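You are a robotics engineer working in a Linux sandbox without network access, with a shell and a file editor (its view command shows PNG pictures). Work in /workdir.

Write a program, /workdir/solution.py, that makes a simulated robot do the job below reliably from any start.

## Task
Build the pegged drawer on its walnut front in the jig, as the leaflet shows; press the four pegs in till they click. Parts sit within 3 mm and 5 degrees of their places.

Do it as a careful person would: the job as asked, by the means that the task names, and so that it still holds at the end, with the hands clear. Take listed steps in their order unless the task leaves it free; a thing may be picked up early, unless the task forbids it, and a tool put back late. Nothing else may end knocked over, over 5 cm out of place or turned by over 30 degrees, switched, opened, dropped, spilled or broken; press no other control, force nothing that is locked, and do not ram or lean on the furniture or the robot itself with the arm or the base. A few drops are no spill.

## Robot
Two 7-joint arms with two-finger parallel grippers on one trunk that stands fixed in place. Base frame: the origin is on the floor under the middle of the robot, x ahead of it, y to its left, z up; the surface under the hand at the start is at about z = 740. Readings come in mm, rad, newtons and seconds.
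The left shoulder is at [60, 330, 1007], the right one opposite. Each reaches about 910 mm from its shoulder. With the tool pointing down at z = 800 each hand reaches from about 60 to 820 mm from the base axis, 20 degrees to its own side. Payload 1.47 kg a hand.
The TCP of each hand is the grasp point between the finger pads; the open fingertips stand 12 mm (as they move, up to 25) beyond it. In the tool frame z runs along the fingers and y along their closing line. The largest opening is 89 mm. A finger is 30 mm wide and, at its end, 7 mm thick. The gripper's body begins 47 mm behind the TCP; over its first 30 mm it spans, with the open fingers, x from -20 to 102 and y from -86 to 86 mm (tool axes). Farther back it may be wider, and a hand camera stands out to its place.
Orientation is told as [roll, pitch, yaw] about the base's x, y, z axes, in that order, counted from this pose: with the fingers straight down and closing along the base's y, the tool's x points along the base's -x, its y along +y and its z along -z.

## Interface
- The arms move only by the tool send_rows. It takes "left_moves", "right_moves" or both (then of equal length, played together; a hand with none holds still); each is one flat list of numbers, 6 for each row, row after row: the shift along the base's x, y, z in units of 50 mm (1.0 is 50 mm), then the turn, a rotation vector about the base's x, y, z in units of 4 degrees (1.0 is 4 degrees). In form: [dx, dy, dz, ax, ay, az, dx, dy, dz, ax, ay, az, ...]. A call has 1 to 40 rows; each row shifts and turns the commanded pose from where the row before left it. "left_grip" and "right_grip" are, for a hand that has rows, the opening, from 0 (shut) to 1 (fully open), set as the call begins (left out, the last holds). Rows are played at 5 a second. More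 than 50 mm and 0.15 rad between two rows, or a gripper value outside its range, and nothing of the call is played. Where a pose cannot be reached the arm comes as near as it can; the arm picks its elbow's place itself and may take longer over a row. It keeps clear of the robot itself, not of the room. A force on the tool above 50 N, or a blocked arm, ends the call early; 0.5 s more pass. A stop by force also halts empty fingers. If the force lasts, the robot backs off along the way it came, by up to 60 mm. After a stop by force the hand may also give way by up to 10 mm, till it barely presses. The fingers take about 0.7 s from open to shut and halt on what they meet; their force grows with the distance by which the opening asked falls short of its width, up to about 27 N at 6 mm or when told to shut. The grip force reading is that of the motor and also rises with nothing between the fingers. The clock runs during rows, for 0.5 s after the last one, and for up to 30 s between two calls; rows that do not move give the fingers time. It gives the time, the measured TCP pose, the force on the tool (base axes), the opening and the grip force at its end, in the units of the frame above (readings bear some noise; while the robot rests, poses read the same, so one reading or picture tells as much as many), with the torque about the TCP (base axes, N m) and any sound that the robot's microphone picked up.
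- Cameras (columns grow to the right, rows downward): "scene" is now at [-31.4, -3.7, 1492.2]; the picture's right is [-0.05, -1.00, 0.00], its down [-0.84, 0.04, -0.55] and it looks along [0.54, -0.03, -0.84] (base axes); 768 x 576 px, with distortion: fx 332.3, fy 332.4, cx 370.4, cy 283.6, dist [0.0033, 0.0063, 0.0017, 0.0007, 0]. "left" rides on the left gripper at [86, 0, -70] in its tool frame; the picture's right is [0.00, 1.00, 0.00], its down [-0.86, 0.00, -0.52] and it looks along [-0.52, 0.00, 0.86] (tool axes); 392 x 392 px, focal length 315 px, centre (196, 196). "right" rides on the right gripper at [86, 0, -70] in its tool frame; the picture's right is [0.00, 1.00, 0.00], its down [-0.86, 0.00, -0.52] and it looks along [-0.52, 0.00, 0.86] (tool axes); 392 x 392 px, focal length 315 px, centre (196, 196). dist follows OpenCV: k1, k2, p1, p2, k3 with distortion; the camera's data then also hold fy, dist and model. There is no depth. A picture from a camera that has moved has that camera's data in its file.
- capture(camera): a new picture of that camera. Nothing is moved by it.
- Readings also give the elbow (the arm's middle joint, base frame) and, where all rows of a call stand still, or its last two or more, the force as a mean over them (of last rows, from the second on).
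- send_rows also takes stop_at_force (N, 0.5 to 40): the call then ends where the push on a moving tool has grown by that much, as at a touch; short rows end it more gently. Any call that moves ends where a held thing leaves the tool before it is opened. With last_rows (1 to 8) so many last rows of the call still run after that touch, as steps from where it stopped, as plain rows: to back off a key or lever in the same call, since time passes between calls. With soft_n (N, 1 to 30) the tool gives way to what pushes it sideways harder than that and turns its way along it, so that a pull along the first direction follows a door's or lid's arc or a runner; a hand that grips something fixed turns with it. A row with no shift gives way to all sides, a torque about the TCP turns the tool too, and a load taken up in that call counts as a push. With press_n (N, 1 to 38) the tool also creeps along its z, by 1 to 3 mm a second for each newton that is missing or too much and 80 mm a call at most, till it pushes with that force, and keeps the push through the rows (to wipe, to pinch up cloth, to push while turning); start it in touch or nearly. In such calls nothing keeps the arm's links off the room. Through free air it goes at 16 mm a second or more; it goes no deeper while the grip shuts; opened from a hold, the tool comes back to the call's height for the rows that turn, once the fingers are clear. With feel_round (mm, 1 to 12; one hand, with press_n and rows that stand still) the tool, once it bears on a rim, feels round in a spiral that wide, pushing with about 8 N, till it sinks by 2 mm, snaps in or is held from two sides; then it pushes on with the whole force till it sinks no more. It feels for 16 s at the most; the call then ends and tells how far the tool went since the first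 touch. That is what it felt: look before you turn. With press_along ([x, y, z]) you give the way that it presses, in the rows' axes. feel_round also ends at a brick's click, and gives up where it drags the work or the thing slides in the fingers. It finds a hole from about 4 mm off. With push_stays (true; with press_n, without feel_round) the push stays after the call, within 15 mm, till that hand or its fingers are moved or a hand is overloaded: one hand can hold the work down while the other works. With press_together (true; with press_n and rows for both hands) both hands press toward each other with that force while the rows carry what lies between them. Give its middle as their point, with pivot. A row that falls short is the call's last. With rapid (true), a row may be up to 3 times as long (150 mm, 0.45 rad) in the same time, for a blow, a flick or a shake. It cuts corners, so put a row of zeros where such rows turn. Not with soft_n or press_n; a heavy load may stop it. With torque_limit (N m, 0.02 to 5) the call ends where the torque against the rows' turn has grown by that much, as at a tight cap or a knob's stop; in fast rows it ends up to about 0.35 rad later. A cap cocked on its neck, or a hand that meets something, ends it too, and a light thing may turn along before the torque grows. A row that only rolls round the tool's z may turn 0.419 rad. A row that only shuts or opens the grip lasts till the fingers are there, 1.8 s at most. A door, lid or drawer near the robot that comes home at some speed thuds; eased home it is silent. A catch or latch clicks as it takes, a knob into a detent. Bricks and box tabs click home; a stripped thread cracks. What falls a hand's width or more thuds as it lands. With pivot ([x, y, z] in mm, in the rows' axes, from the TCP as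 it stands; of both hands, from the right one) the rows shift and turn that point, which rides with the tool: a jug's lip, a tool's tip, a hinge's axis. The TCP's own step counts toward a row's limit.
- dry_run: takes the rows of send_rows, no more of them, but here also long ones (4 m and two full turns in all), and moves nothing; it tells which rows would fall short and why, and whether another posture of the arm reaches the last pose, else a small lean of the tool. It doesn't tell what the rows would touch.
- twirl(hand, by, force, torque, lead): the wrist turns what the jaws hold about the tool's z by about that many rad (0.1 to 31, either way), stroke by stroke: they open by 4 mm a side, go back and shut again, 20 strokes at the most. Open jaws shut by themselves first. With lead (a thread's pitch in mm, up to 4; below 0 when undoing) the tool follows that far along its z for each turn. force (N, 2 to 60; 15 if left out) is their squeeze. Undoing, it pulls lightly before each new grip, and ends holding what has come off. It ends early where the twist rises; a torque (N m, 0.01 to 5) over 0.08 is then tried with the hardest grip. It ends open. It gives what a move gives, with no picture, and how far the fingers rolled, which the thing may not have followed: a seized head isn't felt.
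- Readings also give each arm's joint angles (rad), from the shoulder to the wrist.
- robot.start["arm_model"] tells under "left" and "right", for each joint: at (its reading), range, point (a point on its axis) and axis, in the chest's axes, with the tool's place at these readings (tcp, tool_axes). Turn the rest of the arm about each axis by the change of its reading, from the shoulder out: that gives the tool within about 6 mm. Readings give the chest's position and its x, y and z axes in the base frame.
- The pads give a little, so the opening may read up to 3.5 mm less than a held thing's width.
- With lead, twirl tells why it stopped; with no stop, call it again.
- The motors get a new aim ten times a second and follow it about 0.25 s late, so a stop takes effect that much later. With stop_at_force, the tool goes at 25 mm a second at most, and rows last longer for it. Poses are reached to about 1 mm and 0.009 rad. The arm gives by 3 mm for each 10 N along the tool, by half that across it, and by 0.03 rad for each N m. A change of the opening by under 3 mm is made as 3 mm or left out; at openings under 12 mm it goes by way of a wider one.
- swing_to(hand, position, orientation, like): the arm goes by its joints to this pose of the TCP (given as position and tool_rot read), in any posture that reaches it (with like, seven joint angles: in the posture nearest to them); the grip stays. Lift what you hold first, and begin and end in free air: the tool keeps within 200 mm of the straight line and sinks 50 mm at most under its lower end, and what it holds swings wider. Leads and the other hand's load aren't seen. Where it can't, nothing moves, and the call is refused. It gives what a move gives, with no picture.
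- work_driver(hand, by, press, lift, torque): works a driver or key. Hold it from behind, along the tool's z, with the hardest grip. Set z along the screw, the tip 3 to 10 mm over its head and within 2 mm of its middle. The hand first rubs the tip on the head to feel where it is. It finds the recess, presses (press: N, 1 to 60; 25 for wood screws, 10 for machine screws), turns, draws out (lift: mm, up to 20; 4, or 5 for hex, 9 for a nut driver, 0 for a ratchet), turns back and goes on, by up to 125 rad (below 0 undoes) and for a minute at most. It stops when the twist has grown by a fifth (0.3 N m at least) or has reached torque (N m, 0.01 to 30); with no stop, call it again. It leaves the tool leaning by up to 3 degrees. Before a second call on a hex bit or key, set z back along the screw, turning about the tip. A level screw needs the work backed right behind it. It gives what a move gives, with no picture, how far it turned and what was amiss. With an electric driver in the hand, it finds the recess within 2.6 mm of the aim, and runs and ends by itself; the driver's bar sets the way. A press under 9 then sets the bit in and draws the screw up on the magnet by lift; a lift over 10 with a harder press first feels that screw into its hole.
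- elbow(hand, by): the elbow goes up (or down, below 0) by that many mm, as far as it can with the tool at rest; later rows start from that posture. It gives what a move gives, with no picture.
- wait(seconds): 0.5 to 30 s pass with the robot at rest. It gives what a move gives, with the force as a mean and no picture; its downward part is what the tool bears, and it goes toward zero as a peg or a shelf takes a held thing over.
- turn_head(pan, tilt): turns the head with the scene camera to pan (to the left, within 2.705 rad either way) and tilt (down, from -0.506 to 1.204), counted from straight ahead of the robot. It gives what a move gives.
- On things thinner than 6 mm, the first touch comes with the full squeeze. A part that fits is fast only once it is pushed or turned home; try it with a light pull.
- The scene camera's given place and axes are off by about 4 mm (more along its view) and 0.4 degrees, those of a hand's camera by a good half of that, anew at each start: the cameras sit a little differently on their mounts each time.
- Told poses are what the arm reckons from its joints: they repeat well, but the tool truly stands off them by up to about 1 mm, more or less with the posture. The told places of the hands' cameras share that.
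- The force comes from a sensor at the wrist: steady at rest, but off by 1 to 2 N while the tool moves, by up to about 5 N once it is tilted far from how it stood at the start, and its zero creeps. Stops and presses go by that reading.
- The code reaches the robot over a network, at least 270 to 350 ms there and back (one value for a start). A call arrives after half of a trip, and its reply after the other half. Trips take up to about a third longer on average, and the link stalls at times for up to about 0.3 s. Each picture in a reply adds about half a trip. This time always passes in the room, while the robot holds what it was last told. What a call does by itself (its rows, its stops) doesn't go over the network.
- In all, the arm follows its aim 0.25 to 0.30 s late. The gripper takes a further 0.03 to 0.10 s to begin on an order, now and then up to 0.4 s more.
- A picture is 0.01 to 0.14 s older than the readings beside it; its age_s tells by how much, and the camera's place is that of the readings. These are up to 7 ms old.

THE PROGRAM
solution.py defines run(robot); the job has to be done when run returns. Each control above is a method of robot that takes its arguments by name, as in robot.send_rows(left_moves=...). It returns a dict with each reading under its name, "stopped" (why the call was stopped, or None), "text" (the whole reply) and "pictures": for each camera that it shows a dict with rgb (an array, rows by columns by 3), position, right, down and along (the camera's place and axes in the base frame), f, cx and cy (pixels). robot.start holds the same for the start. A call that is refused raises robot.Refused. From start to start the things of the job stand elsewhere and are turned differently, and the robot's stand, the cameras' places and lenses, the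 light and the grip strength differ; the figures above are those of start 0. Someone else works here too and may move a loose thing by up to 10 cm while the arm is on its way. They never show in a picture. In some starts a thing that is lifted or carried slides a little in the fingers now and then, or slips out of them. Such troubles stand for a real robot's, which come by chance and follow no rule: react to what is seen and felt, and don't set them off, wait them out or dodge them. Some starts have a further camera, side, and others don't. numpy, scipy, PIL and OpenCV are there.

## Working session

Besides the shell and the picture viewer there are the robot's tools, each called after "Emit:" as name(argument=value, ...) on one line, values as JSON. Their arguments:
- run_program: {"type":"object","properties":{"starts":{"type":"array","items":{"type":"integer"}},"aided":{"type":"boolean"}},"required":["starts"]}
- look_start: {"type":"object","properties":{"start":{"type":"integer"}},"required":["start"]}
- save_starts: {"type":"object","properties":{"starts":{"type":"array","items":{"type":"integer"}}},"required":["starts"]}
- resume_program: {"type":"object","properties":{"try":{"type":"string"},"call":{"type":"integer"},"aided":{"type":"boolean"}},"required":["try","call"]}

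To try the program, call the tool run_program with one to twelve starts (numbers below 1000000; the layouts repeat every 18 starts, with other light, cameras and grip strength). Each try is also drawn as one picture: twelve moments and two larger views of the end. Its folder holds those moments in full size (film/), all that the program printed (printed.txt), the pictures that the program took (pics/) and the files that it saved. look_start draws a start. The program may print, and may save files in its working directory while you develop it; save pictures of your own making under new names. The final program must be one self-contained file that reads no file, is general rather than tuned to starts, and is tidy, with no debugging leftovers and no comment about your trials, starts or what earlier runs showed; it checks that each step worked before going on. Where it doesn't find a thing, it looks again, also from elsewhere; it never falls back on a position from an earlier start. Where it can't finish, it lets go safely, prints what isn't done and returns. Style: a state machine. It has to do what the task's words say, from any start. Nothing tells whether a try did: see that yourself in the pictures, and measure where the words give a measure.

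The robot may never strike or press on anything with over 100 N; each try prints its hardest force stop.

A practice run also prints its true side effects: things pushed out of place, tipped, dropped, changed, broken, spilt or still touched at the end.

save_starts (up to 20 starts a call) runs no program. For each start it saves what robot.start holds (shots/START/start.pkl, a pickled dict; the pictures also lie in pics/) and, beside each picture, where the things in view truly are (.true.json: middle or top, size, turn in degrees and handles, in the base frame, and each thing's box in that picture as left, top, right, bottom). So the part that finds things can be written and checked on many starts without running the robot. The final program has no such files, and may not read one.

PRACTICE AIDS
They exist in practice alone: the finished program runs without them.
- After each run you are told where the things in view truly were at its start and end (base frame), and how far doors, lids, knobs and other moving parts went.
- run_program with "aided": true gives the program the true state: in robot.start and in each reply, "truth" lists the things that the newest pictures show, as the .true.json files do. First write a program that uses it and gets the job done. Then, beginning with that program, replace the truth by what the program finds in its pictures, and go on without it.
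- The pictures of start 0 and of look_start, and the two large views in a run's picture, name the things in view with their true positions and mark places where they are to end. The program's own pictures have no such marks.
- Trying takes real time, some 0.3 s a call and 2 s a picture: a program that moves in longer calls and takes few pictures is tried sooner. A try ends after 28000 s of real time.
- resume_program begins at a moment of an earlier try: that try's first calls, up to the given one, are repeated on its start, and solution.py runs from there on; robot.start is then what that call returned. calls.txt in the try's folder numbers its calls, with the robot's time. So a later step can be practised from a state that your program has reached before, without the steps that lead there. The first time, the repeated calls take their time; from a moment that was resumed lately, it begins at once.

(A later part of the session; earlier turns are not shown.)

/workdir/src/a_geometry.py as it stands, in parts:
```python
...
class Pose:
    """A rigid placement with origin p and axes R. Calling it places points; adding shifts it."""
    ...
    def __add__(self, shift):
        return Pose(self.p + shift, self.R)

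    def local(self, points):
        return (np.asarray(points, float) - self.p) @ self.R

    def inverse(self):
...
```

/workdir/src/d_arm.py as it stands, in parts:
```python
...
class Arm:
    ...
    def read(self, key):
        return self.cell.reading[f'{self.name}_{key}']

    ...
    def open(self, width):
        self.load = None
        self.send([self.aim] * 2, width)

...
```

```bash
cd /workdir; cat src/d_arm.py src/e_cell.py
```

```text
# ---------------------------------------------------------------- the arms

DOWN = np.diag([-1.0, 1.0, -1.0])
OPEN = 89.0


class Dropped(Trouble):
    """The held part has left the fingers."""


def tool_at(point, yaw, tilt=(0, 0, 0)):
    """The tool pointing down with that yaw, then tilted by a rotation vector."""
    return Pose(point, turn(tilt) @ turn(yaw * Z) @ DOWN)


def tilt_and_yaw(pose):
    tilt = turn_between(-Z, pose.R[:, 2])
    return tilt, heading(turn(-tilt) @ -pose.R[:, 0])


def eased(length):
    """Shares of a move that starts and ends gently, with no step longer than 1 / length."""
    count = int(np.ceil(max(1.0, 1.57 * length if length > 1 else 1.0)))
    return (1 - np.cos(np.pi * np.arange(1, count + 1) / count)) / 2


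@functools.lru_cache
def gripper_points(width):
    """Points on the gripper's surface in the tool frame, closest together on the fingers."""
    boxes = np.reshape(gripper_boxes(width), (-1, 3, 2))
    return np.vstack([lattice(*box.T, 8 if box[2, 0] > -30 else 20) for box in boxes])


def clearance(points, bodies, radius=0.0):
    """The least distance from the points, or from balls about them, to the bodies."""
    return min((body.distance(points) - radius).min() for body in bodies)


class Chain:
    """The kinematics of an arm."""

    def __init__(self, model, chest):
        self.rest = np.array(model['at'])
        self.limits = np.array(model['range'])
        self.points = chest(model['point'])
        self.axes = unit(np.array(model['axis']) @ chest.R.T)
        self.tool = chest @ Pose(model['tcp'], Rotation.from_matrix(np.array(model['tool_axes']).T).as_matrix())
        self.shoulder = self.points[0]
        self.length = norm(self.points[3] - self.shoulder) + norm(self.points[5] - self.points[3])

    def forward(self, joints):
        """The tool's pose and the joints' points and axes."""
        turns = Rotation.from_rotvec(self.axes * (joints - self.rest)[:, None]).as_matrix()
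        R, p = np.eye(3), np.zeros(3)
        points, axes = np.empty((7, 3)), np.empty((7, 3))
        for i in range(7):
            points[i], axes[i] = R @ self.points[i] + p, R @ self.axes[i]
            R = R @ turns[i]
            p = points[i] - R @ self.points[i]
        return Pose(p, R) @ self.tool, points, axes

    def spare(self, goal):
        """Roughly how much farther the arm could stretch at this pose."""
        along = goal.R[:, 2]
        way = goal.p - 247 * along - self.shoulder
        return self.length - np.hypot(way @ along, norm(np.cross(way, along)) - 76)

    def solve(self, goal, joints=None):
        """Joint angles for the pose, near the given ones or else with the elbow up; None if out of reach."""
        if self.spare(goal) < 8:
            return None
        fresh = joints is None
        if fresh:
            azimuth = np.radians(heading(goal.p - 247 * goal.R[:, 2] - self.shoulder))
            joints = np.array([azimuth * self.axes[0, 2], 0, 0, 1.5, 0, 1.4, 0])
            here = self.forward(joints)[0]
            joints[6] = np.radians(wrap(tilt_and_yaw(goal)[1] - tilt_and_yaw(here)[1])) * self.axes[6] @ -self.tool.R[:, 2]
        ease = np.array([1, 1, 0.15, 1, 1, 1, 1])
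        for _ in range(25):
            pose, points, axes = self.forward(joints)
            shift, rotation = pose.way_to(goal)
            miss = np.concatenate([shift, 200 * np.radians(rotation)])
            if norm(miss) < 1:
                break
            slope = np.vstack([np.cross(axes, pose.p - points).T, 200 * axes.T])
            change = ease * (slope.T @ np.linalg.solve(slope * ease @ slope.T + 100 * np.eye(6), miss))
            joints = joints + change / max(1, abs(change).max() / 0.5)
        else:
            return None
        if fresh:
            joints[6] = np.radians(wrap(np.degrees(joints[6])))
        within = (joints > self.limits[:, 0] + 0.08) & (joints < self.limits[:, 1] - 0.08)
        return joints if within.all() and joints[5] > 0.15 else None

    def links(self, joints):
        """The centres and radii of balls that cover the arm from the elbow to the gripper."""
        pose, points, _ = self.forward(joints)
        centres = np.vstack([np.linspace(points[3], points[5], 8), pose(np.outer((-180, -225, -270), Z))])
        return centres, np.array([60] * 8 + [48] * 3)


class Arm:
    """One arm with its gripper, its camera and the part that it holds."""

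    def __init__(self, cell, name):
        self.cell, self.name = cell, name
        start = cell.reading
        self.chain = Chain(start['arm_model'][name], Pose(start['chest position'], np.array(start['chest axes']).T))
        self.way = 1 if name == 'left' else -1
        self.home = tool_at(self.chain.shoulder + (90, 380 * self.way, 100), -100 * self.way)
        self.aim = self.pose()
        self.mount = Pose()
        camera = View(start['pictures'][name]).pose
        self.camera = self.aim.inverse() @ camera
        self.load = self.grasp = self.load_width = None

    def read(self, key):
        return self.cell.reading[f'{self.name}_{key}']

    def pose(self):
        return Pose(self.read('position'), Rotation.from_euler('xyz', self.read('tool_rot')).as_matrix() @ DOWN)

    def joints(self):
        return np.array(self.read('joint angles'))

    def other(self):
        return self.cell.arms[self.cell.arms[0] is self]

    def hull(self, pose=None, width=None):
        """The gripper as bodies, the camera's housing last."""
        pose = pose or self.pose()
        return [Body(self.name, Block(box), pose) for box in gripper_boxes(self.read('width') if width is None else width)]

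    def bodies(self, pose=None, width=None):
        """The gripper and the arm as bodies, as they stand or as they would stand at a pose."""
        joints = self.joints() if pose is None else self.chain.solve(pose)
        centres, radii = self.chain.links(joints)
        upper = np.linspace(self.chain.shoulder, centres[0], 5)
        balls = zip([*centres, *upper], [*radii, *[75] * 5])
        return self.hull(pose, width) + [Body(self.name, Block(np.tile((-0.85 * r, 0.85 * r), 3)), Pose(c)) for c, r in balls]

    def obstacles(self):
        """All that this arm must not touch: the things on the table and the other arm."""
        return [body for body in self.cell.bodies() if body is not self.load] + self.other().bodies()

    def room(self, pose, width, obstacles, joints=None):
        """The clearance of the gripper and arm at a pose; negative if it is out of reach."""
        joints = self.chain.solve(pose, joints)
        if joints is None:
            return -100.0
        centres, radii = self.chain.links(joints)
        return min(clearance(pose(gripper_points(width)), obstacles), clearance(centres, obstacles, radii) + 10)

    def rows(self, poses):
        """The rows that lead along the poses, rounded as the robot rounds them, and the pose at their end."""
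        aim, rows = self.aim, []
        for pose in poses:
            shift, rotation = aim.way_to(pose)
            shift, rotation = np.round(shift, 1), np.degrees(np.round(np.radians(rotation), 3))
            rows += [float(value) for value in (*shift / 50, *rotation / 4)]
            aim = aim.turned(rotation) + shift
        return {f'{self.name}_moves': rows}, aim

    def send(self, poses, width=None, **options):
        """Play the poses as rows; tells whether the call was stopped."""
        if width is not None:
            options[f'{self.name}_grip'] = float(np.clip(width / OPEN, 0, 1))
        for first in range(0, len(poses), 40):
            rows, end = self.rows(poses[first:first + 40])
            self.cell.reading = self.cell.robot.send_rows(**rows, **options)
            stopped = self.cell.reading['stopped']
            self.aim = self.pose() if stopped else end
            if stopped:
                break
        note('send', self, stopped)
        if self.load is not None:
            self.load.pose = self.pose() @ self.grasp
            if self.read('width') < self.load_width - 2.5 or 'left the tool' in (stopped or ''):
                part, self.load = self.load, None
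                raise Dropped(f'the {part.name} slipped out of the fingers')
        return bool(stopped)

    def carrying(self, pose, key):
        """The tool pose that gives the load this pose. A turn too small for the arm is left out, and key is put right."""
        goal = pose @ self.grasp.inverse()
        if goal.near(self.pose(), np.inf, 0.4):
            return self.pose() + (pose(key) - self.load.pose(key))
        return goal

    def open(self, width):
        self.load = None
        self.send([self.aim] * 2, width)

    def shut(self):
        """Shut the fingers and tell the opening at which they halt."""
        self.send([self.aim] * 3, 0)
        self.load_width = self.read('width')
        return self.load_width

    def hold(self, part):
        self.load, self.grasp = part, self.pose().inverse() @ part.pose

    def straight(self, goal, step):
        shift, rotation = self.aim.way_to(goal)
        return [self.aim.blend(goal, share) for share in eased(max(norm(shift) / step, norm(rotation) / min(step / 2, 7)))]

    def arrive(self, goal):
        """Check that the tool has come to the goal, and make up for a small miss."""
        if not self.pose().near(goal, 2, 0.8):
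            self.aim = self.pose()
            if not self.aim.near(goal, 15, 6) or self.send(self.straight(goal, 5)) or not self.pose().near(goal, 3, 1.5):
                self.aim = self.pose()
                raise Trouble(f'the {self.name} hand did not reach its place')

    def line(self, goal, step=15, width=None):
        """Go straight to the goal through free air."""
        if self.send(self.straight(goal, step), width):
            raise Trouble(f'the {self.name} hand was stopped on its way')
        self.arrive(goal)

    def feel(self, goal, force, step=2.0):
        """Go straight to the goal at a crawl; tells whether something was touched on the way."""
        count = int(max(norm(goal.p - self.aim.p) / step, norm(self.aim.way_to(goal)[1]))) + 1
        return self.send([self.aim.blend(goal, (k + 1) / count) for k in range(count)], stop_at_force=force)

    def leg(self, a, b, winding, curved, step):
        """Poses from a to b; winding adds whole turns of yaw, and a curved leg goes round the shoulder."""
        (tilt_a, yaw_a), (tilt_b, yaw_b) = tilt_and_yaw(a), tilt_and_yaw(b)
        yaw = wrap(yaw_b - yaw_a) + 360 * winding
        out_a, out_b = a.p - self.chain.shoulder, b.p - self.chain.shoulder
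        swing = wrap(heading(out_b) - heading(out_a)) if curved else 0.0
        out_b = turn(-swing * Z) @ out_b
        length = norm(out_b - out_a) + np.radians(abs(swing)) * max(norm(out_a), norm(out_b))
        return [tool_at(self.chain.shoulder + turn(share * swing * Z) @ (out_a + share * (out_b - out_a)),
                        yaw_a + share * yaw, tilt_a + share * (tilt_b - tilt_a))
                for share in eased(max(length / step, (abs(yaw) + norm(tilt_b - tilt_a)) / 8))]

    def raised(self, pose, height):
        """The pose lifted to that height and drawn toward the shoulder as far as the reach demands."""
        pose = pose + max(0.0, height - pose.p[2]) * Z
        for _ in range(30):
            if self.chain.spare(pose) < 15:
                pose = pose + -10 * level(heading(pose.p - self.chain.shoulder))
        return pose

    def clear(self, postures, poses, surface, obstacles, margin):
        """Whether the links, and the surface points that ride with the tool, keep clear of the obstacles."""
        centres, radii = (np.concatenate(part) for part in zip(*map(self.chain.links, postures)))
        trail = np.array([pose(surface) for pose in poses])
        trail = np.concatenate([trail, (trail[1:] + trail[:-1]) / 2]).reshape(-1, 3)
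        near = [body for body in obstacles if min(body.distance(pose.p) for pose in poses) < 330]
        return clearance(centres, obstacles, radii) > 0 and (not near or clearance(trail, near) >= margin)

    def passable(self, poses, joints, surface, obstacles, margin):
        """Whether the arm can follow the poses from that posture and touches nothing on the way."""
        postures = [joints]
        for pose in poses:
            postures.append(self.chain.solve(pose, postures[-1]))
            if postures[-1] is None or abs(postures[-1] - postures[-2]).max() > 0.6:
                return False
        return self.clear(postures, poses, surface, obstacles, margin)

    def surface(self, width=None):
        """Points on the gripper and on what it holds, in the tool frame."""
        points = gripper_points(self.read('width') if width is None else width)
        if self.load is None:
            return points
        return np.vstack([points, self.grasp(lattice(self.load.shape.low, self.load.shape.high, 12))])

    def routes(self, start, joints, goal, surface):
        """Paths from start to goal that keep clear of everything, the shortest first."""
        obstacles = self.obstacles()
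        margin = min(10.0, *(clearance(pose(surface), obstacles) - 1.5 for pose in (start, goal)))
        step = 40 if self.load is None else 22
        top = max(start.p[2], goal.p[2])
        heights = [0, top, top + 40] + [height for height in (980, 1040, 1100, 1170) if height > top + 60]
        for height, curved, winding in itertools.product(heights, (False, True), (0, 1, -1)):
            marks = [start, self.raised(start, height), self.raised(goal, height), goal] if height else [start, start, goal, goal]
            poses = [pose for k, (a, b) in enumerate(zip(marks, marks[1:])) if k == 1 or not a.near(b, 0.1, 0.1)
                     for pose in self.leg(a, b, winding * (k == 1), curved and k == 1, step)]
            if self.passable([start] + poses, joints, surface, obstacles, margin):
                yield poses

    def glide(self, goal, width=None):
        """Go to the goal by rows, along a clear path that the robot confirms to be in reach."""
        if not self.pose().near(self.aim, 2, 0.8):
            self.aim = self.pose()
        for poses in itertools.islice(self.routes(self.aim, self.joints(), goal, self.surface(width)), 4):
            rows, _ = self.rows(poses[::-(len(poses) // 40 + 1)][::-1])
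            if 'fall short' not in self.cell.robot.dry_run(**rows)['text']:
                if self.send(poses, width):
                    raise Trouble(f'the {self.name} hand was stopped on its way')
                return self.arrive(goal)
            note('dry run refused', self.name)
        raise Trouble(f'the {self.name} hand has no clear way')

    def aloft(self, pose):
        """A pose above the given one from which the arm can swing over everything on the table."""
        tilt, yaw = tilt_and_yaw(pose)
        return self.raised(tool_at(pose.p, yaw, tilt * min(1, 30 / max(norm(tilt), 1))), 1070)

    def swing(self, goal):
        """Go by the joints, high above the table, and end with the elbow up."""
        joints = self.chain.solve(goal)
        if joints is None:
            return False
        postures = np.linspace(self.joints(), joints, 30)
        if not self.clear(postures, [self.chain.forward(q)[0] for q in postures], self.surface(), self.obstacles(), 15):
            return False
        try:
            self.cell.reading = self.cell.robot.swing_to(
                hand=self.name, position=goal.p.tolist(), like=joints.tolist(),
                orientation=Rotation.from_matrix(goal.R @ DOWN).as_euler('xyz').tolist())
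        except self.cell.robot.Refused:
            return False
        self.aim = self.pose()
        note('swing', self, self.cell.reading['stopped'])
        return True

    def travel(self, goal, width=None):
        """Go to the goal by a clear way. Rows let the elbow wander, so an empty hand swings over long distances."""
        joints = self.chain.solve(goal)
        if joints is None:
            raise Trouble(f'the place is out of the {self.name} hand\'s reach')
        if self.load is None and (abs(joints - self.joints()) > (0.45, 9, 0.45, 9, 1.2, 9, 2.2)).any():
            if self.pose().p[2] < 1060:
                self.glide(self.aloft(self.pose()))
            if not self.swing(self.aloft(goal)):
                note('no swing', self.name)
        if width is not None or not self.pose().near(goal, 2, 1):
            self.glide(goal, width)

    def park(self):
        self.travel(self.home)

    def viewpoint(self, target, distance, cost, avoid=(), marks=None):
        """The tool pose of least cost(pose, direction to the camera) from which the camera sees the target.

        It keeps clear of the bodies in avoid too, and has at least half of the marks in sight.
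        """
        obstacles = self.obstacles() + list(avoid)
        marks = np.array([target] if marks is None else marks)
        tilts = [np.zeros(3)] + [size * level(way) for size in (15, 30, 45, 60) for way in range(0, 360, 30)]
        options = []
        for tilt, yaw, farther in itertools.product(tilts, range(0, 360, 20), (1, 1.2, 1.5)):
            pose = tool_at((0, 0, 0), yaw, tilt)
            pose = pose + target - (pose @ self.camera)(np.array((0, -0.1, 1)) * distance * farther)
            spare = self.chain.spare(pose)
            if spare > 12:
                eye = pose(self.camera.p)
                options.append((cost(pose, unit(eye - target)) + norm(tilt) / 45 + 4 * (farther - 1) + 20 / spare, pose, eye))
        for _, pose, eye in sorted(options, key=lambda option: option[0])[:600]:
            if in_sight(marks, eye, obstacles).mean() >= 0.5 and self.room(pose, OPEN, obstacles) > 20:
                return pose
        raise Trouble(f'the {self.name} hand cannot get a view')

    def look(self):
        picture = self.cell.robot.capture(camera=self.name)['pictures'][self.name]
        note('picture', self.name, picture, self.cell)
        return View(picture, self.mount, self.hull()[:-1] + self.other().bodies())


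# ---------------------------------------------------------------- what is on the table

# How far a body may be off along and about its axes, by how it is supported.
FIXED = np.array([0.01, 0.01, 0.01, 0.001, 0.001, 0.001])
LYING = np.array([3, 3, 0.7, 0.2, 0.2, 2])
STANDING = np.array([1, 1, 0.5, 1, 0.6, 0.7])
HELD = np.array([3, 1, 3, 0.4, 2.5, 0.4])


def from_direction(wanted):
    """A viewpoint cost that prefers the camera in that direction from its target."""
    return lambda pose, direction: angle_between(direction, wanted) / 15


def raised_direction(azimuth, elevation):
    return turn(azimuth * Z) @ turn(-elevation * Y) @ X


class Cell:
    """The robot and what is known of the things before it. A body whose pose is None has not been found."""

    def __init__(self, robot):
        self.robot, self.reading = robot, robot.start
        self.arms = [Arm(self, 'left'), Arm(self, 'right')]
        self.head_mount = self.extent = None
        self.table = Body('table', Block((-500, 1500, -1200, 1200, TABLE - 100, TABLE)), Pose())
        self.columns = [Body('arm base', Block((-85, 85, -85, 85, -270, 0)), Pose(arm.chain.shoulder)) for arm in self.arms]
        self.front = Body('front', FRONT)
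        self.sides = {way: Body(f'{name} side', SIDES[way]) for way, name in ((1, 'left'), (-1, 'right'))}
        self.back, self.bottom = Body('back', BACK), Body('bottom', BOTTOM)
        self.pegs = [Body('peg', PEG) for _ in range(4)]
        self.side_stand, self.bottom_stand = Body('side stand', SIDE_STAND), Body('bottom stand', BOTTOM_STAND)
        self.rack, self.leaflet = Body('rack', RACK), Body('leaflet', LEAFLET)

    def parts(self):
        return [*self.sides.values(), self.back, self.bottom, *self.pegs]

    def bodies(self):
        bodies = [self.table, *self.columns, self.front, self.side_stand, self.bottom_stand, self.rack, self.leaflet, *self.parts()]
        if self.front.pose:
            bodies += [Body('jig', shape, self.front.pose @ Pose(-30 * Z)) for shape in (JIG, *JIG_BARS)]
        if self.leaflet.pose:
            bodies.append(Body('prop', LEAFLET_PROP, self.leaflet.pose @ LEAFLET_LEAN.inverse()))
        return [body for body in bodies if body.pose]

    def things(self, but=()):
        """The bodies that stand on the table."""
        return [body for body in self.bodies() if body is not self.table and body not in but]

    def nearest_arms(self, point):
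        return sorted(self.arms, key=lambda arm: norm(point - arm.chain.shoulder))

    def head_view(self, pan=0.0, tilt=0.98):
        """A picture of the head camera, with both arms out of its way."""
        for arm in self.arms:
            arm.park()
        if norm(np.subtract(self.reading['head pan, tilt'], (pan, tilt))) > 0.02:
            self.reading = self.robot.turn_head(pan=pan, tilt=tilt)
        picture = self.robot.capture(camera='scene')['pictures']['scene']
        note('picture', 'scene', picture, self)
        return View(picture, self.head_mount, [body for arm in self.arms for body in arm.bodies()])

    def hand_view(self, target, distance, direction, arm=None, marks=None):
        """A picture of the target from about that direction, by the given or else the nearer hand."""
        for arm in [arm] if arm else self.nearest_arms(target):
            if norm((arm.other().pose().p - target)[:2]) < 350:
                arm.other().park()
            try:
                pose = arm.viewpoint(target, distance, from_direction(direction), marks=marks)
            except Trouble:
                continue
            arm.travel(pose, OPEN)
            return arm.look()
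        raise Trouble('neither hand can get a view')

    def refit(self, views, body, slack, yaw_slack=4.0, play=LYING):
        """Fit a body that has at most shifted and turned on its support; tells how well the pictures agree."""
        others = self.things()
        step = max(norm(view.pose.p - body.middle()) for view in views) / 250
        yaw_step = np.degrees(step / norm(body.shape.high - body.shape.low)[()] * 2.5)
        centre = body.middle()
        search(views, body, others, Pose(centre), {0: (slack, step), 1: (slack, step), 5: (yaw_slack, yaw_step)})
        foot = np.append(body.middle()[:2], body.corners()[:, 2].min())
        adjust(views, {body: (Pose(foot, self.front.pose.R), play)}, others, (3, 2, 1.5, 1.5))
        share, count = agreement(views, body, others)
        note('refit', body.name, body.pose, share, count)
        return share if count >= 15 else 0.0

    def refit_stand(self, views, stand, slack):
        """Fit a fixture again, with the parts that stand in it, if the pictures show enough of it."""
        before = stand.pose
        riders = [(part, before.inverse() @ part.pose) for part in self.parts()
                  if part.pose and part.pose.R[2, 2] > 0.95 and stand.distance(part.pose((0, 0, part.shape.low[2] + 5))) < 0]
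        if self.refit(views, stand, slack) < 0.45:
            stand.pose = before
        for part, place in riders:
            part.pose = stand.pose @ place

    def survey(self):
        """Find the jig, the stands with their parts, the rack and the leaflet."""
        found = {}
        for pan, tilt in ((0, 0.98), (0.4, 1.05), (-0.4, 1.05)):
            view = self.head_view(pan, tilt)
            self.extent = table_extent(view) if self.extent is None else self.extent
            for name in ('jig', 'bottom stand', 'side stand', 'rack', 'leaflet'):
                if name not in found:
                    known = [Body(other, shape, pose @ place) for other, pose in found.items() for shape, place, _ in LOOKS[other]]
                    yaws, step = (span(30, 6), 12) if name == 'leaflet' else (span(15, 5), 5)
                    pose, score = spot(view, LOOKS[name], yaws, grid(*self.extent, step), known)
                    note('spot', name, pose, score)
                    if score > 0.6:
                        found[name] = pose
            if len(found) == 5:
                break
        missing = {'jig', 'bottom stand', 'side stand', 'rack'} - set(found)
        if missing:
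            raise Trouble(f'cannot find the {" or the ".join(sorted(missing))}')
        self.front.pose = found['jig'] @ Pose(30 * Z)
        self.side_stand.pose, self.bottom_stand.pose, self.rack.pose = found['side stand'], found['bottom stand'], found['rack']
        self.bottom.pose = self.bottom_stand.pose @ BOTTOM_SLOT
        for way, side in self.sides.items():
            side.pose = self.side_stand.pose @ SIDE_SLOTS[way]
        if 'leaflet' in found:
            self.leaflet.pose = found['leaflet'] @ LEAFLET_LEAN
            self.refit([view], self.leaflet, 70, 10)
        self.refit([view], self.front, 10)

    def calibrate(self):
        """Measure the front with each hand from several sides; that also shows how the three cameras sit."""
        rough, poses = self.front.pose, []
        for arm in self.arms:
            views, azimuth = [], heading(rough.p - arm.chain.shoulder)
            for yaw in azimuth + arm.way * np.array([50, 140, 220, 300]):
                def cost(pose, direction):
                    return abs(wrap(tilt_and_yaw(pose)[1] - yaw)) / 20 + max(0, angle_between(direction, Z) - 40) / 10
                arm.travel(arm.viewpoint(self.front.pose.p, 250, cost), OPEN)
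                views.append(arm.look())
            arm.mount = arm.mount @ calibrate(views, self.front, self.things([self.front]))
            share, _ = agreement(views, self.front, self.things())
            note('calibrated', arm.name, self.front.pose, arm.mount, share)
            if share < 0.65:
                arm.mount, self.front.pose = Pose(), rough
                raise Trouble(f'the {arm.name} camera does not show the front clearly')
            poses.append(self.front.pose)
            arm.park()
        middle = poses[0].blend(poses[1], 0.5)
        self.front.pose = placed(middle.p, heading(middle.R[:, 0]))
        self.head_mount = None
        view = self.head_view()
        told = view.pose
        view.pose = view.pose + (self.front.pose.p - rough.p) * (1, 1, 0)
        adjust([view], {self.front: (self.front.pose, FIXED)}, self.things(), mount_play=MOUNT_PLAY)
        self.head_mount = told.inverse() @ view.pose
        self.extent = table_extent(view)
        for stand in (self.side_stand, self.bottom_stand, self.rack, self.leaflet):
            if stand.pose:
                self.refit_stand([view], stand, 25)

    def measure(self, arm, partners, watcher=None, slipped=False):
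        """Fit the held part and the parts that it is to join, in the pictures of its hand and of the watching one."""
        part, tool, others = arm.load, arm.pose(), self.things()
        views = [arm.look()] + ([watcher.look()] if watcher else [])
        freedom = {body: (body.pose, FIXED if body is self.front else STANDING * 0.6) for body in partners}
        grip = tool @ Pose(15 * Z)
        if slipped:
            adjust(views, freedom, others, (4, 3, 2))
            upright = Pose(grip.p, np.array([unit(np.cross(tool.R[:, 1], Z)), tool.R[:, 1], Z]).T)
            upright.R[:, 2] = np.cross(upright.R[:, 0], upright.R[:, 1])
            size = norm(part.shape.high - part.shape.low)
            search(views, part, others, upright, {0: (5, 1), 2: (min(24, size / 4), 1), 4: (900 / size + 2, 90 / size)})
        adjust(views, {part: (grip, HELD), **freedom}, others, (3, 2, 1.5, 1.5))
        share, count = agreement(views, part, others)
        note('measure', part.name, part.pose, share, count, 'in hand moved', (tool @ arm.grasp).inverse() @ part.pose)
        arm.hold(part)
        return share
```

```bash
cd /workdir; cat src/f_job.py; cat dev/build.py dev/recorder.py dev/log.sh dev/lib.py
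```

```text
# ---------------------------------------------------------------- fitting the parts

def grip_at(point, depth, yaw, lean):
    """The tool in a part's frame: the pads at that depth hold the point, and it leans about the closing line."""
    pose = tool_at((0, 0, 0), yaw, lean * level(yaw + 90))
    return pose + (point - pose(depth * Z))


DITHER = [(0, 0), (0, 0), (0, 0), (1, 1), (-1, -1), (-1, 1), (1, -1), (2, 0), (-2, 0), (0, 2), (0, -2), (0, 0)]


class Fitting:
    """The work of putting one part in its place."""

    opening = thickness = lift = None   # of the fingers before the grip; between them in it; out of its stand
    hover = 30                          # how far over its place the part is first held

    def __init__(self, cell, part):
        self.cell, self.part = cell, part
        self.arm = self.watcher = self.grip = None

    def plan(self, grips, places):
        """Choose the hand and the grip, from (cost, grip) pairs, that can take the part and bring it to the places."""
        obstacles = [body for body in self.cell.things([self.part])] + [Body('table', self.cell.table.shape, Pose(-8 * Z))]
        options = []
        for (cost, grip), arm in itertools.product(grips, self.cell.arms):
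            poses = [pose @ grip for pose in (self.part.pose, self.part.pose + self.lift * Z, *places)]
            spare = min(map(arm.chain.spare, poses))
            if spare > 12:
                options.append((cost + 30 / spare, arm, grip, poses))
        best = None
        for cost, arm, grip, poses in sorted(options, key=lambda option: option[0]):
            if best and cost > best[0]:
                break
            room = min(arm.room(pose, self.opening, obstacles) for pose in [poses[0] @ Pose(-25 * Z), *poses])
            if room > 1.5:
                twist = max(abs(arm.chain.solve(pose)[6]) for pose in poses)
                cost += 4 / room + 2 * max(0, twist - 2.4)
                best = (cost, arm, grip) if not best or cost < best[0] else best
        if best:
            _, self.arm, self.grip = best
            note('plan', self.part.name, self.arm.name, best[0], self.grip)
        return bool(best)

    def watch(self, point, direction, place, distance=190):
        """Put the other hand where its camera sees the point while the part is brought to place."""
        other = self.arm.other()
        ahead = [body for height in (0, self.hover) for body in self.arm.bodies((place + height * Z) @ self.grip, self.opening)]
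        marks = point + 12 * np.vstack([np.eye(3), -np.eye(3)[:2]]) + 3 * Z
        try:
            pose = other.viewpoint(point, distance, direction, ahead, marks)
            if not other.pose().near(pose, 3, 2):
                other.travel(pose, OPEN)
            self.watcher = other
        except Trouble as trouble:
            note('no watcher', trouble)
            other.park()
            self.watcher = None

    def take(self):
        """Grip the part as planned, after a last look at it from just above, and lift it."""
        arm, part = self.arm, self.part
        approach = self.grip @ Pose(-self.approach * Z)
        arm.travel(part.pose @ approach, self.opening)
        before = part.pose
        if self.confirm([arm.look()]) < 0.5 or not part.pose.near(before, 8, 12):
            raise Trouble(f'the {part.name} is not where it was')
        goal = part.pose @ self.grip
        arm.line(part.pose @ approach)
        if arm.feel(goal, 6, 4) and not arm.pose().near(goal, 2.5, 2):
            raise Trouble(f'the fingers met something above the {part.name}')
        if abs(arm.shut() - self.thickness + 0.3) > 2:
            raise Trouble(f'the fingers missed the {part.name}')
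        tool = arm.pose()
        part.pose = tool @ Pose((goal.local(tool.p) * (-1, 0, -1))) @ self.grip.inverse()
        arm.hold(part)
        arm.line(tool + self.lift * Z, 8)

    def measure(self, slipped=False):
        share = self.cell.measure(self.arm, self.partners(), self.watcher, slipped)
        if share < 0.45 and not slipped:
            share = self.cell.measure(self.arm, self.partners(), self.watcher, True)
        if share < 0.45:
            raise Trouble(f'cannot see how the {self.part.name} sits in the fingers')

    def bring(self, pose, key):
        """Carry the part over the pose given by the function, see how it hangs, and come down to just above."""
        self.arm.travel((pose() + self.hover * Z) @ self.grip)
        self.measure(slipped=True)
        self.arm.line(self.arm.carrying(pose() + 4 * Z, key), 8)
        self.measure()

    def enter(self, pose, key, depth, dither=(0.3, 0.3)):
        """Lower the key point by depth below the pose where it meets the rim; if it catches, lift, aim anew and retry."""
        arm = self.arm
        for offset in DITHER:
            shift = self.cell.front.pose.R @ np.append(np.multiply(offset, dither), 0)
            for _ in range(2):
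                arm.line(arm.carrying(pose() + shift + 3 * Z, key), 4)
            goal = arm.carrying(pose() + shift + -depth * Z, key)
            touched = arm.feel(goal, 2.5, 2.5)
            self.measure()
            miss = self.part.pose(key) - pose()(key)
            note('enter', self.part.name, touched, miss)
            if miss[2] < -0.5 * depth:
                return
            arm.line(arm.pose() + 3 * Z)
        raise Trouble(f'the {self.part.name} does not go in')

    def let_go(self):
        arm = self.arm
        arm.open(self.opening)
        arm.line(arm.pose() @ Pose(-self.approach * Z), 10)


class SideFitting(Fitting):
    opening, thickness, lift, approach = 36, 15, 55, 55

    def __init__(self, cell, way):
        super().__init__(cell, cell.sides[way])
        self.way = way

    def place(self):
        return self.cell.front.pose @ Pose((5, self.way * PITCH, -HOUSING_DEPTH))

    def partners(self):
        return [self.cell.front]

    def confirm(self, views):
        return self.cell.refit(views, self.part, 3, 1, STANDING)

    def find(self):
        cell = self.cell
        view = cell.hand_view(self.part.pose(110 * Z), 270, raised_direction(180, 55))
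        cell.refit_stand([view], cell.side_stand, 12)
        if self.confirm([view]) < 0.5:
            raise Trouble(f'the {self.part.name} is not in its stand')

    def prepare(self):
        grips = [(abs(lean) / 20, grip_at((0, 0, SHOULDER - 25), 10, yaw, lean)) for yaw in (0, 180) for lean in span(40, 10)]
        if not self.plan(grips, [self.place(), self.place() + (HOUSING_DEPTH + self.hover) * Z]):
            raise Trouble(f'neither hand can bring the {self.part.name} to its place')
        across = self.arm.other().way * self.cell.front.pose.R[:, 1]
        self.watch(self.place()(HOUSING_DEPTH * Z), from_direction(unit(across - 0.7 * X + 0.9 * Z)), self.place())

    def seat(self):
        def rim():
            return self.place() + HOUSING_DEPTH * Z
        self.bring(rim, np.zeros(3))
        self.enter(rim, np.zeros(3), 5)
        self.arm.feel(self.arm.carrying(self.place() + -2 * Z, np.zeros(3)), 3)
        self.let_go()

    def check(self):
        views = [arm.look() for arm in (self.arm, self.watcher) if arm]
        self.part.pose = self.place()
        share = self.cell.refit(views, self.part, 1, 0, STANDING)
        return share > 0.5 and self.part.pose.near(self.place(), 2, 2.5)


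class BackFitting(Fitting):
    opening, thickness, lift, approach = 76, 58, 30, 45

    def __init__(self, cell):
        super().__init__(cell, cell.back)

    def shoulder(self, way):
        """The point of a side that the middle of the back's housing comes to rest on."""
        return self.cell.sides[way].pose((-8, 0, SHOULDER))

    def place(self):
        left, right = self.shoulder(1), self.shoulder(-1)
        return placed((left + right) / 2 + 10 * Z, heading(left - right) - 90)

    def partners(self):
        return [self.cell.front, *self.cell.sides.values()]

    def confirm(self, views):
        return self.cell.refit(views, self.part, 4, 2)

    def find(self):
        cell, back = self.cell, self.part
        back.pose = None
        pose, score = spot(cell.head_view(), LOOKS['back'], np.arange(0, 180, 4), grid(*cell.extent, 5), cell.things())
        note('spot back', pose, score)
        if score < 0.6:
            raise Trouble('cannot find the back')
        back.pose = pose @ Pose(15 * Z)
        view = cell.hand_view(back.middle(), 290, Z, marks=back.corners())
        cell.refit([view], back, 20, 6)
        fits = []
        for pose in (back.pose, back.pose.turned(180 * Z)):
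            back.pose = pose
            cell.refit([view], back, 1, 0)
            rings = [circle(hole[:3], hole[3]) for hole in BACK.holes if hole[2] == 0]
            points, tangents = (np.vstack(piece) for piece in zip(*rings))
            offsets = edge_offsets(view, back.pose(points), tangents @ back.pose.R.T, 1.5)[1]
            fits.append((np.mean(abs(offsets) < 1), back.pose))
        note('back holes', [fit[0] for fit in fits])
        share, back.pose = max(fits, key=lambda fit: fit[0])
        if share < 0.35:
            raise Trouble('cannot see the holes of the back')

    def prepare(self):
        grips = [(abs(lean) / 15 + abs(along) / 10, grip_at((0, along, -7), 14, yaw, lean))
                 for yaw in (90, -90) for lean in span(40, 10) for along in span(40, 10)]
        if not self.plan(grips, [self.place(), self.place() + (5 + self.hover) * Z]):
            raise Trouble('neither hand can bring the back to its place')
        self.watch_end(self.arm.other().way)

    def watch_end(self, way):
        self.watch(self.shoulder(way), from_direction(raised_direction(180 - 25 * self.arm.other().way, 25)), self.place())

    def seat(self):
        arm, first = self.arm, self.arm.other().way
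        short = -1.5 * self.cell.front.pose.R[:, 0]

        def key(way):
            return np.array([0, way * PITCH, -15])

        def entry(way, roll):
            pose = self.place().turned(self.cell.front.pose.R @ (-first * roll, 0, 0))
            return pose + (self.shoulder(way) + short - pose(key(way)))

        self.bring(lambda: entry(first, 2.0), key(first))
        self.enter(lambda: entry(first, 2.0), key(first), 3.5, (0, 0.3))
        self.watch_end(-first)
        for offset in DITHER:
            shift = 0.3 * offset[1] * self.cell.front.pose.R[:, 1]
            for _ in range(2):
                arm.line(arm.carrying(entry(-first, 1.7) + shift + 2.5 * Z, key(-first)), 3)
            touched = arm.feel(arm.carrying(entry(-first, 0) + shift + -3.8 * Z, key(-first)), 2.5, 2.5)
            self.measure()
            miss = self.part.pose(key(-first)) - self.shoulder(-first)
            note('second end', touched, miss, self.part.pose(key(first)) - self.shoulder(first))
            if miss[2] < -2:
                break
        else:
            raise Trouble('the back does not go onto the second side')
        arm.line(arm.carrying(self.place() + 1.2 * Z, np.zeros(3)), 2)
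        arm.feel(arm.carrying(self.place() + -1.5 * Z, np.zeros(3)), 2.5)
        self.measure()
        self.let_go()

    def check(self):
        views = [arm.look() for arm in (self.arm, self.watcher) if arm]
        cell = self.cell
        adjust(views, {body: (body.pose, FIXED if body is cell.front else STANDING) for body in [self.part, *self.partners()]}, cell.things())
        note('back off by', self.place().inverse() @ self.part.pose, agreement(views, self.part, cell.things()))
        return agreement(views, self.part, cell.things())[0] > 0.5 and self.part.pose.near(self.place(), 2, 1)


class PegFitting(Fitting):
    opening, thickness, lift, approach = 26, 13, 40, 30
    hover = 20

    def __init__(self, cell, way, row):
        super().__init__(cell, None)
        self.way, self.row = way, row

    def mouth(self):
        return self.cell.back.pose @ Pose((self.row + 3, self.way * PITCH, 0))

    def partners(self):
        return [self.cell.front, *self.cell.sides.values(), self.cell.back]

    def confirm(self, views):
        return self.cell.refit(views, self.part, 2, 0, np.array([1, 1, 0.4, 1, 1, 0.01]))

    def find(self):
        cell = self.cell
        view = cell.hand_view(cell.rack.pose(30 * Z), 200, raised_direction(180, 60))
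        cell.refit_stand([view], cell.rack, 12)
        loose = [peg for peg in cell.pegs if not peg.pose or cell.back.distance(peg.pose.p) > 30]
        for peg in loose:
            peg.pose = None
        for slot in RACK_SLOTS:
            pose = cell.rack.pose @ slot
            if sample(colour_maps(view)['walnut'], view.project(pose(np.outer((32, 35, 38), Z)))).mean() > 0.6:
                loose.pop().pose = pose
        standing = [peg for peg in cell.pegs if peg.pose and cell.rack.distance(peg.pose.p) < 1]
        if not standing:
            raise Trouble('no peg in the rack')
        self.part = max(standing, key=lambda peg: self.way * peg.pose.p[1])

    def prepare(self):
        grips = [(abs(lean) / 15, grip_at((0, 0, 32), 18, yaw, lean)) for yaw in range(0, 360, 30) for lean in span(30, 15)]
        if not self.plan(grips, [self.mouth() + -12 * Z, self.mouth() + self.hover * Z]):
            raise Trouble('neither hand can bring the peg to its place')
        closing = (self.mouth() @ self.grip).R[:, 1]

        def cost(pose, direction):
            return abs(angle_between(direction, Z) - 60) / 15 + abs(abs(wrap(2 * (heading(direction) - heading(closing)))) / 2 - 55) / 25
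        self.watch(self.mouth().p, cost, self.mouth(), 170)

    def seat(self):
        arm = self.arm
        self.bring(self.mouth, np.zeros(3))
        self.enter(self.mouth, np.zeros(3), 6)
        arm.feel(arm.carrying(self.mouth() + -14 * Z, np.zeros(3)), 3)
        self.measure()
        self.let_go()
        arm.look()
        arm.send([arm.aim] * 3, 0)
        top = (self.mouth() + 45 * Z) @ self.grip
        arm.line(top)
        arm.feel(top + -80 * Z, 4, 3)
        for _ in range(20):
            arm.send([arm.aim + -1.2 * Z])
            if arm.read('wrist_force')[2] > 42 or self.cell.reading.get('heard'):
                break
        arm.line(top)
        self.part.pose = self.mouth() + -25 * Z

    def check(self):
        views = [arm.look() for arm in (self.arm, self.watcher) if arm]
        self.cell.refit(views, self.part, 1, 0, np.array([1, 1, 2, 1, 1, 0.01]))
        note('peg off by', self.mouth().local(self.part.pose.p))
        return True


class BottomFitting(Fitting):
    opening, thickness, lift, approach = 26, 5, 45, 50

    def __init__(self, cell):
        super().__init__(cell, cell.bottom)

    def place(self):
        return self.cell.front.pose @ Pose((29, 0, 83))

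    def slot(self, way):
        """The middle of a groove's mouth, as deep in as the bottom reaches."""
        return self.cell.sides[way].pose((24, -2 * way, 171))

    def rim(self):
        left, right = self.slot(1), self.slot(-1)
        return placed((left + right) / 2 + 89 * Z, heading(left - right) - 90)

    def partners(self):
        return [self.cell.front, *self.cell.sides.values(), self.cell.back]

    def confirm(self, views):
        return self.cell.refit(views, self.part, 3, 1, STANDING * (1, 1, 1, 0.3, 3, 1))

    def find(self):
        cell = self.cell
        view = cell.hand_view(self.part.middle(), 320, raised_direction(180, 45))
        cell.refit_stand([view], cell.bottom_stand, 12)
        if self.confirm([view]) < 0.5:
            raise Trouble('the bottom is not in its stand')

    def prepare(self):
        grips = [(abs(lean) / 15 + abs(along) / 20, grip_at((0, along, 74), 10, yaw, lean))
                 for yaw in (90, -90) for lean in span(45, 7.5) for along in span(40, 20)]
        if not self.plan(grips, [self.rim() + (self.hover + 5) * Z, self.place() + 35 * Z]):
            raise Trouble('neither hand can bring the bottom to its place')
        way = self.arm.other().way
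        self.watch(self.slot(way), from_direction(raised_direction(105 * way, 45)), self.rim())

    def seat(self):
        arm, first = self.arm, self.arm.other().way

        def key(way):
            return np.array([0, way * 105.5, -89])

        def entry():
            pose = self.rim().turned(self.cell.front.pose.R @ (-first * 2.0, 0, 0))
            return pose + (self.slot(first) - first * 1.0 * self.cell.front.pose.R[:, 1] - pose(key(first)))

        self.bring(entry, key(first))
        self.enter(entry, key(first), 5, (0.3, 0))
        for offset in DITHER:
            shift = 0.3 * offset[0] * self.cell.front.pose.R[:, 0]
            touched = arm.feel(arm.carrying(self.rim() + shift + -10 * Z, key(-first)), 2.5, 2.5)
            self.measure()
            miss = self.part.pose(key(-first)) - self.slot(-first)
            note('second corner', touched, miss, self.part.pose(key(first)) - self.slot(first))
            if miss[2] < -7:
                break
            arm.line(arm.carrying(entry() + -5 * Z, key(first)), 3)
        else:
            raise Trouble('the bottom does not go into the second groove')
        arm.feel(arm.carrying(self.place() + 28 * Z, np.zeros(3)), 5, 4)
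        self.measure()
        self.let_go()

    def check(self):
        views = [arm.look() for arm in (self.arm, self.watcher) if arm]
        self.part.pose = self.place()
        search(views, self.part, self.cell.things(), self.part.pose, {2: (30, 0.7)})
        self.cell.refit(views, self.part, 1, 0, STANDING)
        note('bottom off by', self.place().inverse() @ self.part.pose)
        return True


def run(robot):
    cell = Cell(robot)
    cell.survey()
    cell.calibrate()
    fittings = [SideFitting(cell, -1), SideFitting(cell, 1), BackFitting(cell),
                *(PegFitting(cell, way, row) for row in PEG_ROWS for way in (-1, 1)), BottomFitting(cell)]
    try:
        for fitting in fittings:
            fitting.find()
            fitting.prepare()
            fitting.take()
            fitting.seat()
            note('checked', fitting.check())
    except Trouble as trouble:
        print('stopped:', trouble)
"""build.py [final | extra files...]: join src/*.py into solution.py"""
import sys,glob,re
text=''.join(open(f).read() for f in sorted(glob.glob('/workdir/src/[a-z]_*.py')))
if sys.argv[1:]==['final']:
    text=''.join(l for l in text.splitlines(True) if not re.match(r'\s*note\(',l))
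else:
    text+=''.join('\n\n'+open(f).read() for f in sys.argv[1:])+open('/workdir/dev/recorder.py').read()
compile(text,'solution.py','exec')
open('/workdir/solution.py','w').write(text)
print(len(text.splitlines()),'lines')


import pickle as _pk, time as _tm
_LOG = {'pics': [], 't0': _tm.process_time()}
np.set_printoptions(precision=2, suppress=True, linewidth=200)
def _f(a):
    if isinstance(a, Pose): return str(np.r_[a.p, turn_of(a.R)])
    if isinstance(a, (float, np.floating)): return '%.2f' % a
    return str(a)
def note(kind, *a):
    if kind == 'picture':
        cam, pic, cell = a
        _LOG['pics'].append(dict(cam=cam, pic=pic, read={k: v for k, v in cell.reading.items() if k not in ('pictures', 'truth', 'text', 'arm_model')},
            bodies=[(b.name, b.pose.p, b.pose.R) for b in cell.bodies()], mounts={m.name: (m.mount.p, m.mount.R) for m in cell.arms}))
        _LOG.setdefault('lines', []).append('  pic %d %s t=%.0f' % (len(_LOG['pics']) - 1, cam, cell.reading['clock']))
    elif kind in ('send', 'swing'):
        arm, st = a; r = arm.cell.reading; p = arm.pose(); tilt, yaw = tilt_and_yaw(p); _LOG['calls'] = _LOG.get('calls', 0) + 1
        _LOG.setdefault('lines', []).append('  %s %s t=%.1f p=%s tilt=%s yaw=%.1f F=%s w=%.1f q=%s %s %s' % (kind, arm.name[0], r['clock'], np.round(p.p, 1), np.round(tilt[:2], 1), yaw, arm.read('wrist_force'), arm.read('width'), np.round(arm.joints(), 1), (st or '')[:90], r.get('heard') or ''))
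    else:
        _LOG.setdefault('lines', []).append(kind + ' ' + ' '.join(_f(x) for x in a))
_run = run
def run(robot):
    try: _run(robot)
    finally:
        _pk.dump(_LOG['pics'], open('pics.pkl', 'wb'))
        open('log.txt', 'w').write('\n'.join(_LOG.get('lines', [])) + '\n')
        print('cpu %.0f s, %d pictures, %d moves' % (_tm.process_time() - _LOG['t0'], len(_LOG['pics']), _LOG.get('calls', 0)))
#!/bin/bash
# log.sh start [all|pattern]: the last log of that start
d=$(ls -d /workdir/runs/*_start$1 | tail -1); echo $d
if [ -z "$2" ]; then grep -v "^  " $d/log.txt; else grep -E "$2" $d/log.txt; fi | cut -c1-${W:-200} | sed 's/  */ /g; s/\[ /[/g'
import sys,pickle,glob,json,os
exec(''.join(open(f).read() for f in sorted(glob.glob('/workdir/src/[a-z]_*.py'))))
np.set_printoptions(precision=2,suppress=True,linewidth=170)
def tool_of(read,h): return Pose(read[h+'_position'],Rotation.from_euler('xyz',read[h+'_tool_rot']).as_matrix()@np.diag([-1.,1,-1]))
def mkview(d,mount=None):
    scr=[]
    for h in('left','right'):
        bx=gripper_boxes(d['read'][h+'_width'])
        scr+=[Body('g',Block(b),tool_of(d['read'],h)) for b in (bx[:-1] if h==d['cam'] else bx)]
    return View(d['pic'],mount,scr)
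def draw(view,bodies,others=(),s=2,crop=None,gamma=0.75,flip=True):
    im=(255*(view.image[:,:,::-1]/255)**gamma).astype(np.uint8)
    im=cv2.resize(im,None,fx=s,fy=s,interpolation=cv2.INTER_CUBIC)
    for b in bodies:
        P,T=outline(view,b,list(bodies)+list(others))
        if not len(P): continue
        n,o,c=edge_offsets(view,P,T,1.5)
        for q,oo in zip(view.project(P),o):
            col=(255,0,0) if np.isnan(oo) else (0,255,0) if abs(oo)<0.5 else (0,0,255)
            cv2.circle(im,tuple(np.round(((q+0.5)*s-0.5)*16).astype(int)),10,col,-1,cv2.LINE_AA,4)
    if crop is not None:
        c,h=crop; c=(view.project(c)*s).astype(int); im=cv2.getRectSubPix(im,(2*h,2*h),tuple(map(float,c)))
    return im[::-1,::-1].copy() if flip and view.size[0]==392 else im
def tile(ims,cols,out='/workdir/tmp/m.png'):
    H=max(i.shape[0] for i in ims);W=max(i.shape[1] for i in ims)
    ims=[cv2.copyMakeBorder(i,0,H-i.shape[0],0,W-i.shape[1],0) for i in ims]
    while len(ims)%cols: ims.append(ims[0]*0)
    cv2.imwrite(out,np.vstack([np.hstack(ims[i:i+cols]) for i in range(0,len(ims),cols)]))
def show(p): return np.r_[p.p,turn_of(p.R)]
def edge_stats(views,body,others=(),minn=12):
    """mean offset of each straight edge, as mm along the two axes across it (least squares over the views)"""
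    acc={}
    for view in views:
        P,T=outline(view,body,others)
        if not len(P): continue
        n,o,c=edge_offsets(view,P,T,2)
        L=body.pose.local(P); Tl=T@body.pose.R
        pull=np.stack([((view.project(P+0.5*a)-view.project(P-0.5*a))*n).sum(1) for a in body.pose.R.T],1)
        for l,t,oo,g in zip(L,Tl,o,pull):
            k=np.argmax(abs(t))
            if abs(t[k])<0.9999 or np.isnan(oo): continue
            key=('xyz'[k],)+tuple(float(round(l[j],1)) for j in range(3) if j!=k)
            acc.setdefault(key,[]).append((np.delete(g,k),oo))
    for key,v in sorted(acc.items()):
        if len(v)<minn: continue
        A=np.array([a for a,_ in v]);b=np.array([a for _,a in v]); w=np.ones(len(b))
        for _ in range(4):
            x=np.linalg.solve(A.T*w@A+np.eye(2)*0.05*len(b),A.T*w@b); w=1/(1+((b-A@x)/0.4)**2)
        print(key,len(v),x,'rms %.2f'%np.median(abs(b-A@x)))
```

```bash
cd /workdir; python3 - <<'E'
p='src/d_arm.py'; s=open(p).read()
s=s.replace("pose = pose + target - (pose @ self.camera)(np.array((0, -0.1, 1)) * distance * farther)","pose = pose + (target - (pose @ self.camera)(np.array((0, -0.1, 1)) * distance * farther))")
open(p,'w').write(s)
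p='src/a_geometry.py'; s=open(p).read()
s=s.replace('''        return Pose(self.p + shift, self.R)
''','''        return Pose(self.p + shift, self.R)

    def __sub__(self, shift):
        return Pose(self.p - shift, self.R)
''',1)
open(p,'w').write(s)
E
sed -i 's/ + -\([0-9a-z]\)/ - \1/g' src/*.py; grep -n "+ -" src/*.py; python3 dev/build.py
```

```text
1584 lines
```

Emit:
run_program(starts=[10])

```text
start 10: the program ran to its end; ended at 88 s after 39 calls; force stops 0; side effects: none; picture: runs/015_start10/film.png
truly, at the start (base frame, mm): left maple side middle [465.0, 265.0, 832.0], turned -90.0 degrees; right maple side middle [465.0, 195.0, 831.0], turned -90.0 degrees; housed maple back middle [349.0, -430.0, 748.0], turned -127.0 degrees; sliding plywood bottom middle [478.0, -360.0, 835.0], turned -90.0 degrees; button peg middle [330.0, 284.0, 763.0], turned -90.0 degrees; button peg middle [330.0, 248.0, 763.0], turned -90.0 degrees; button peg middle [330.0, 212.0, 763.0], turned -90.0 degrees; button peg middle [330.0, 176.0, 763.0], turned -90.0 degrees; leaflet middle [694.0, 199.0, 873.0], turned -81.0 degrees; grooved drawer front middle [430.0, -50.0, 761.0], turned -90.0 degrees
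truly, at the end (base frame, mm): left maple side middle [465.0, 265.0, 832.0], turned -90.0 degrees; right maple side middle [465.0, 195.0, 831.0], turned -90.0 degrees; housed maple back middle [349.0, -430.0, 748.0], turned -127.0 degrees; sliding plywood bottom middle [478.0, -360.0, 835.0], turned -90.0 degrees; button peg middle [330.0, 284.0, 763.0], turned -90.0 degrees; button peg middle [330.0, 248.0, 763.0], turned -90.0 degrees; button peg middle [330.0, 212.0, 763.0], turned -90.0 degrees; button peg middle [330.0, 176.0, 763.0], turned -90.0 degrees
stopped: neither hand can get a view
cpu 24 s, 10 pictures, 17 moves
```

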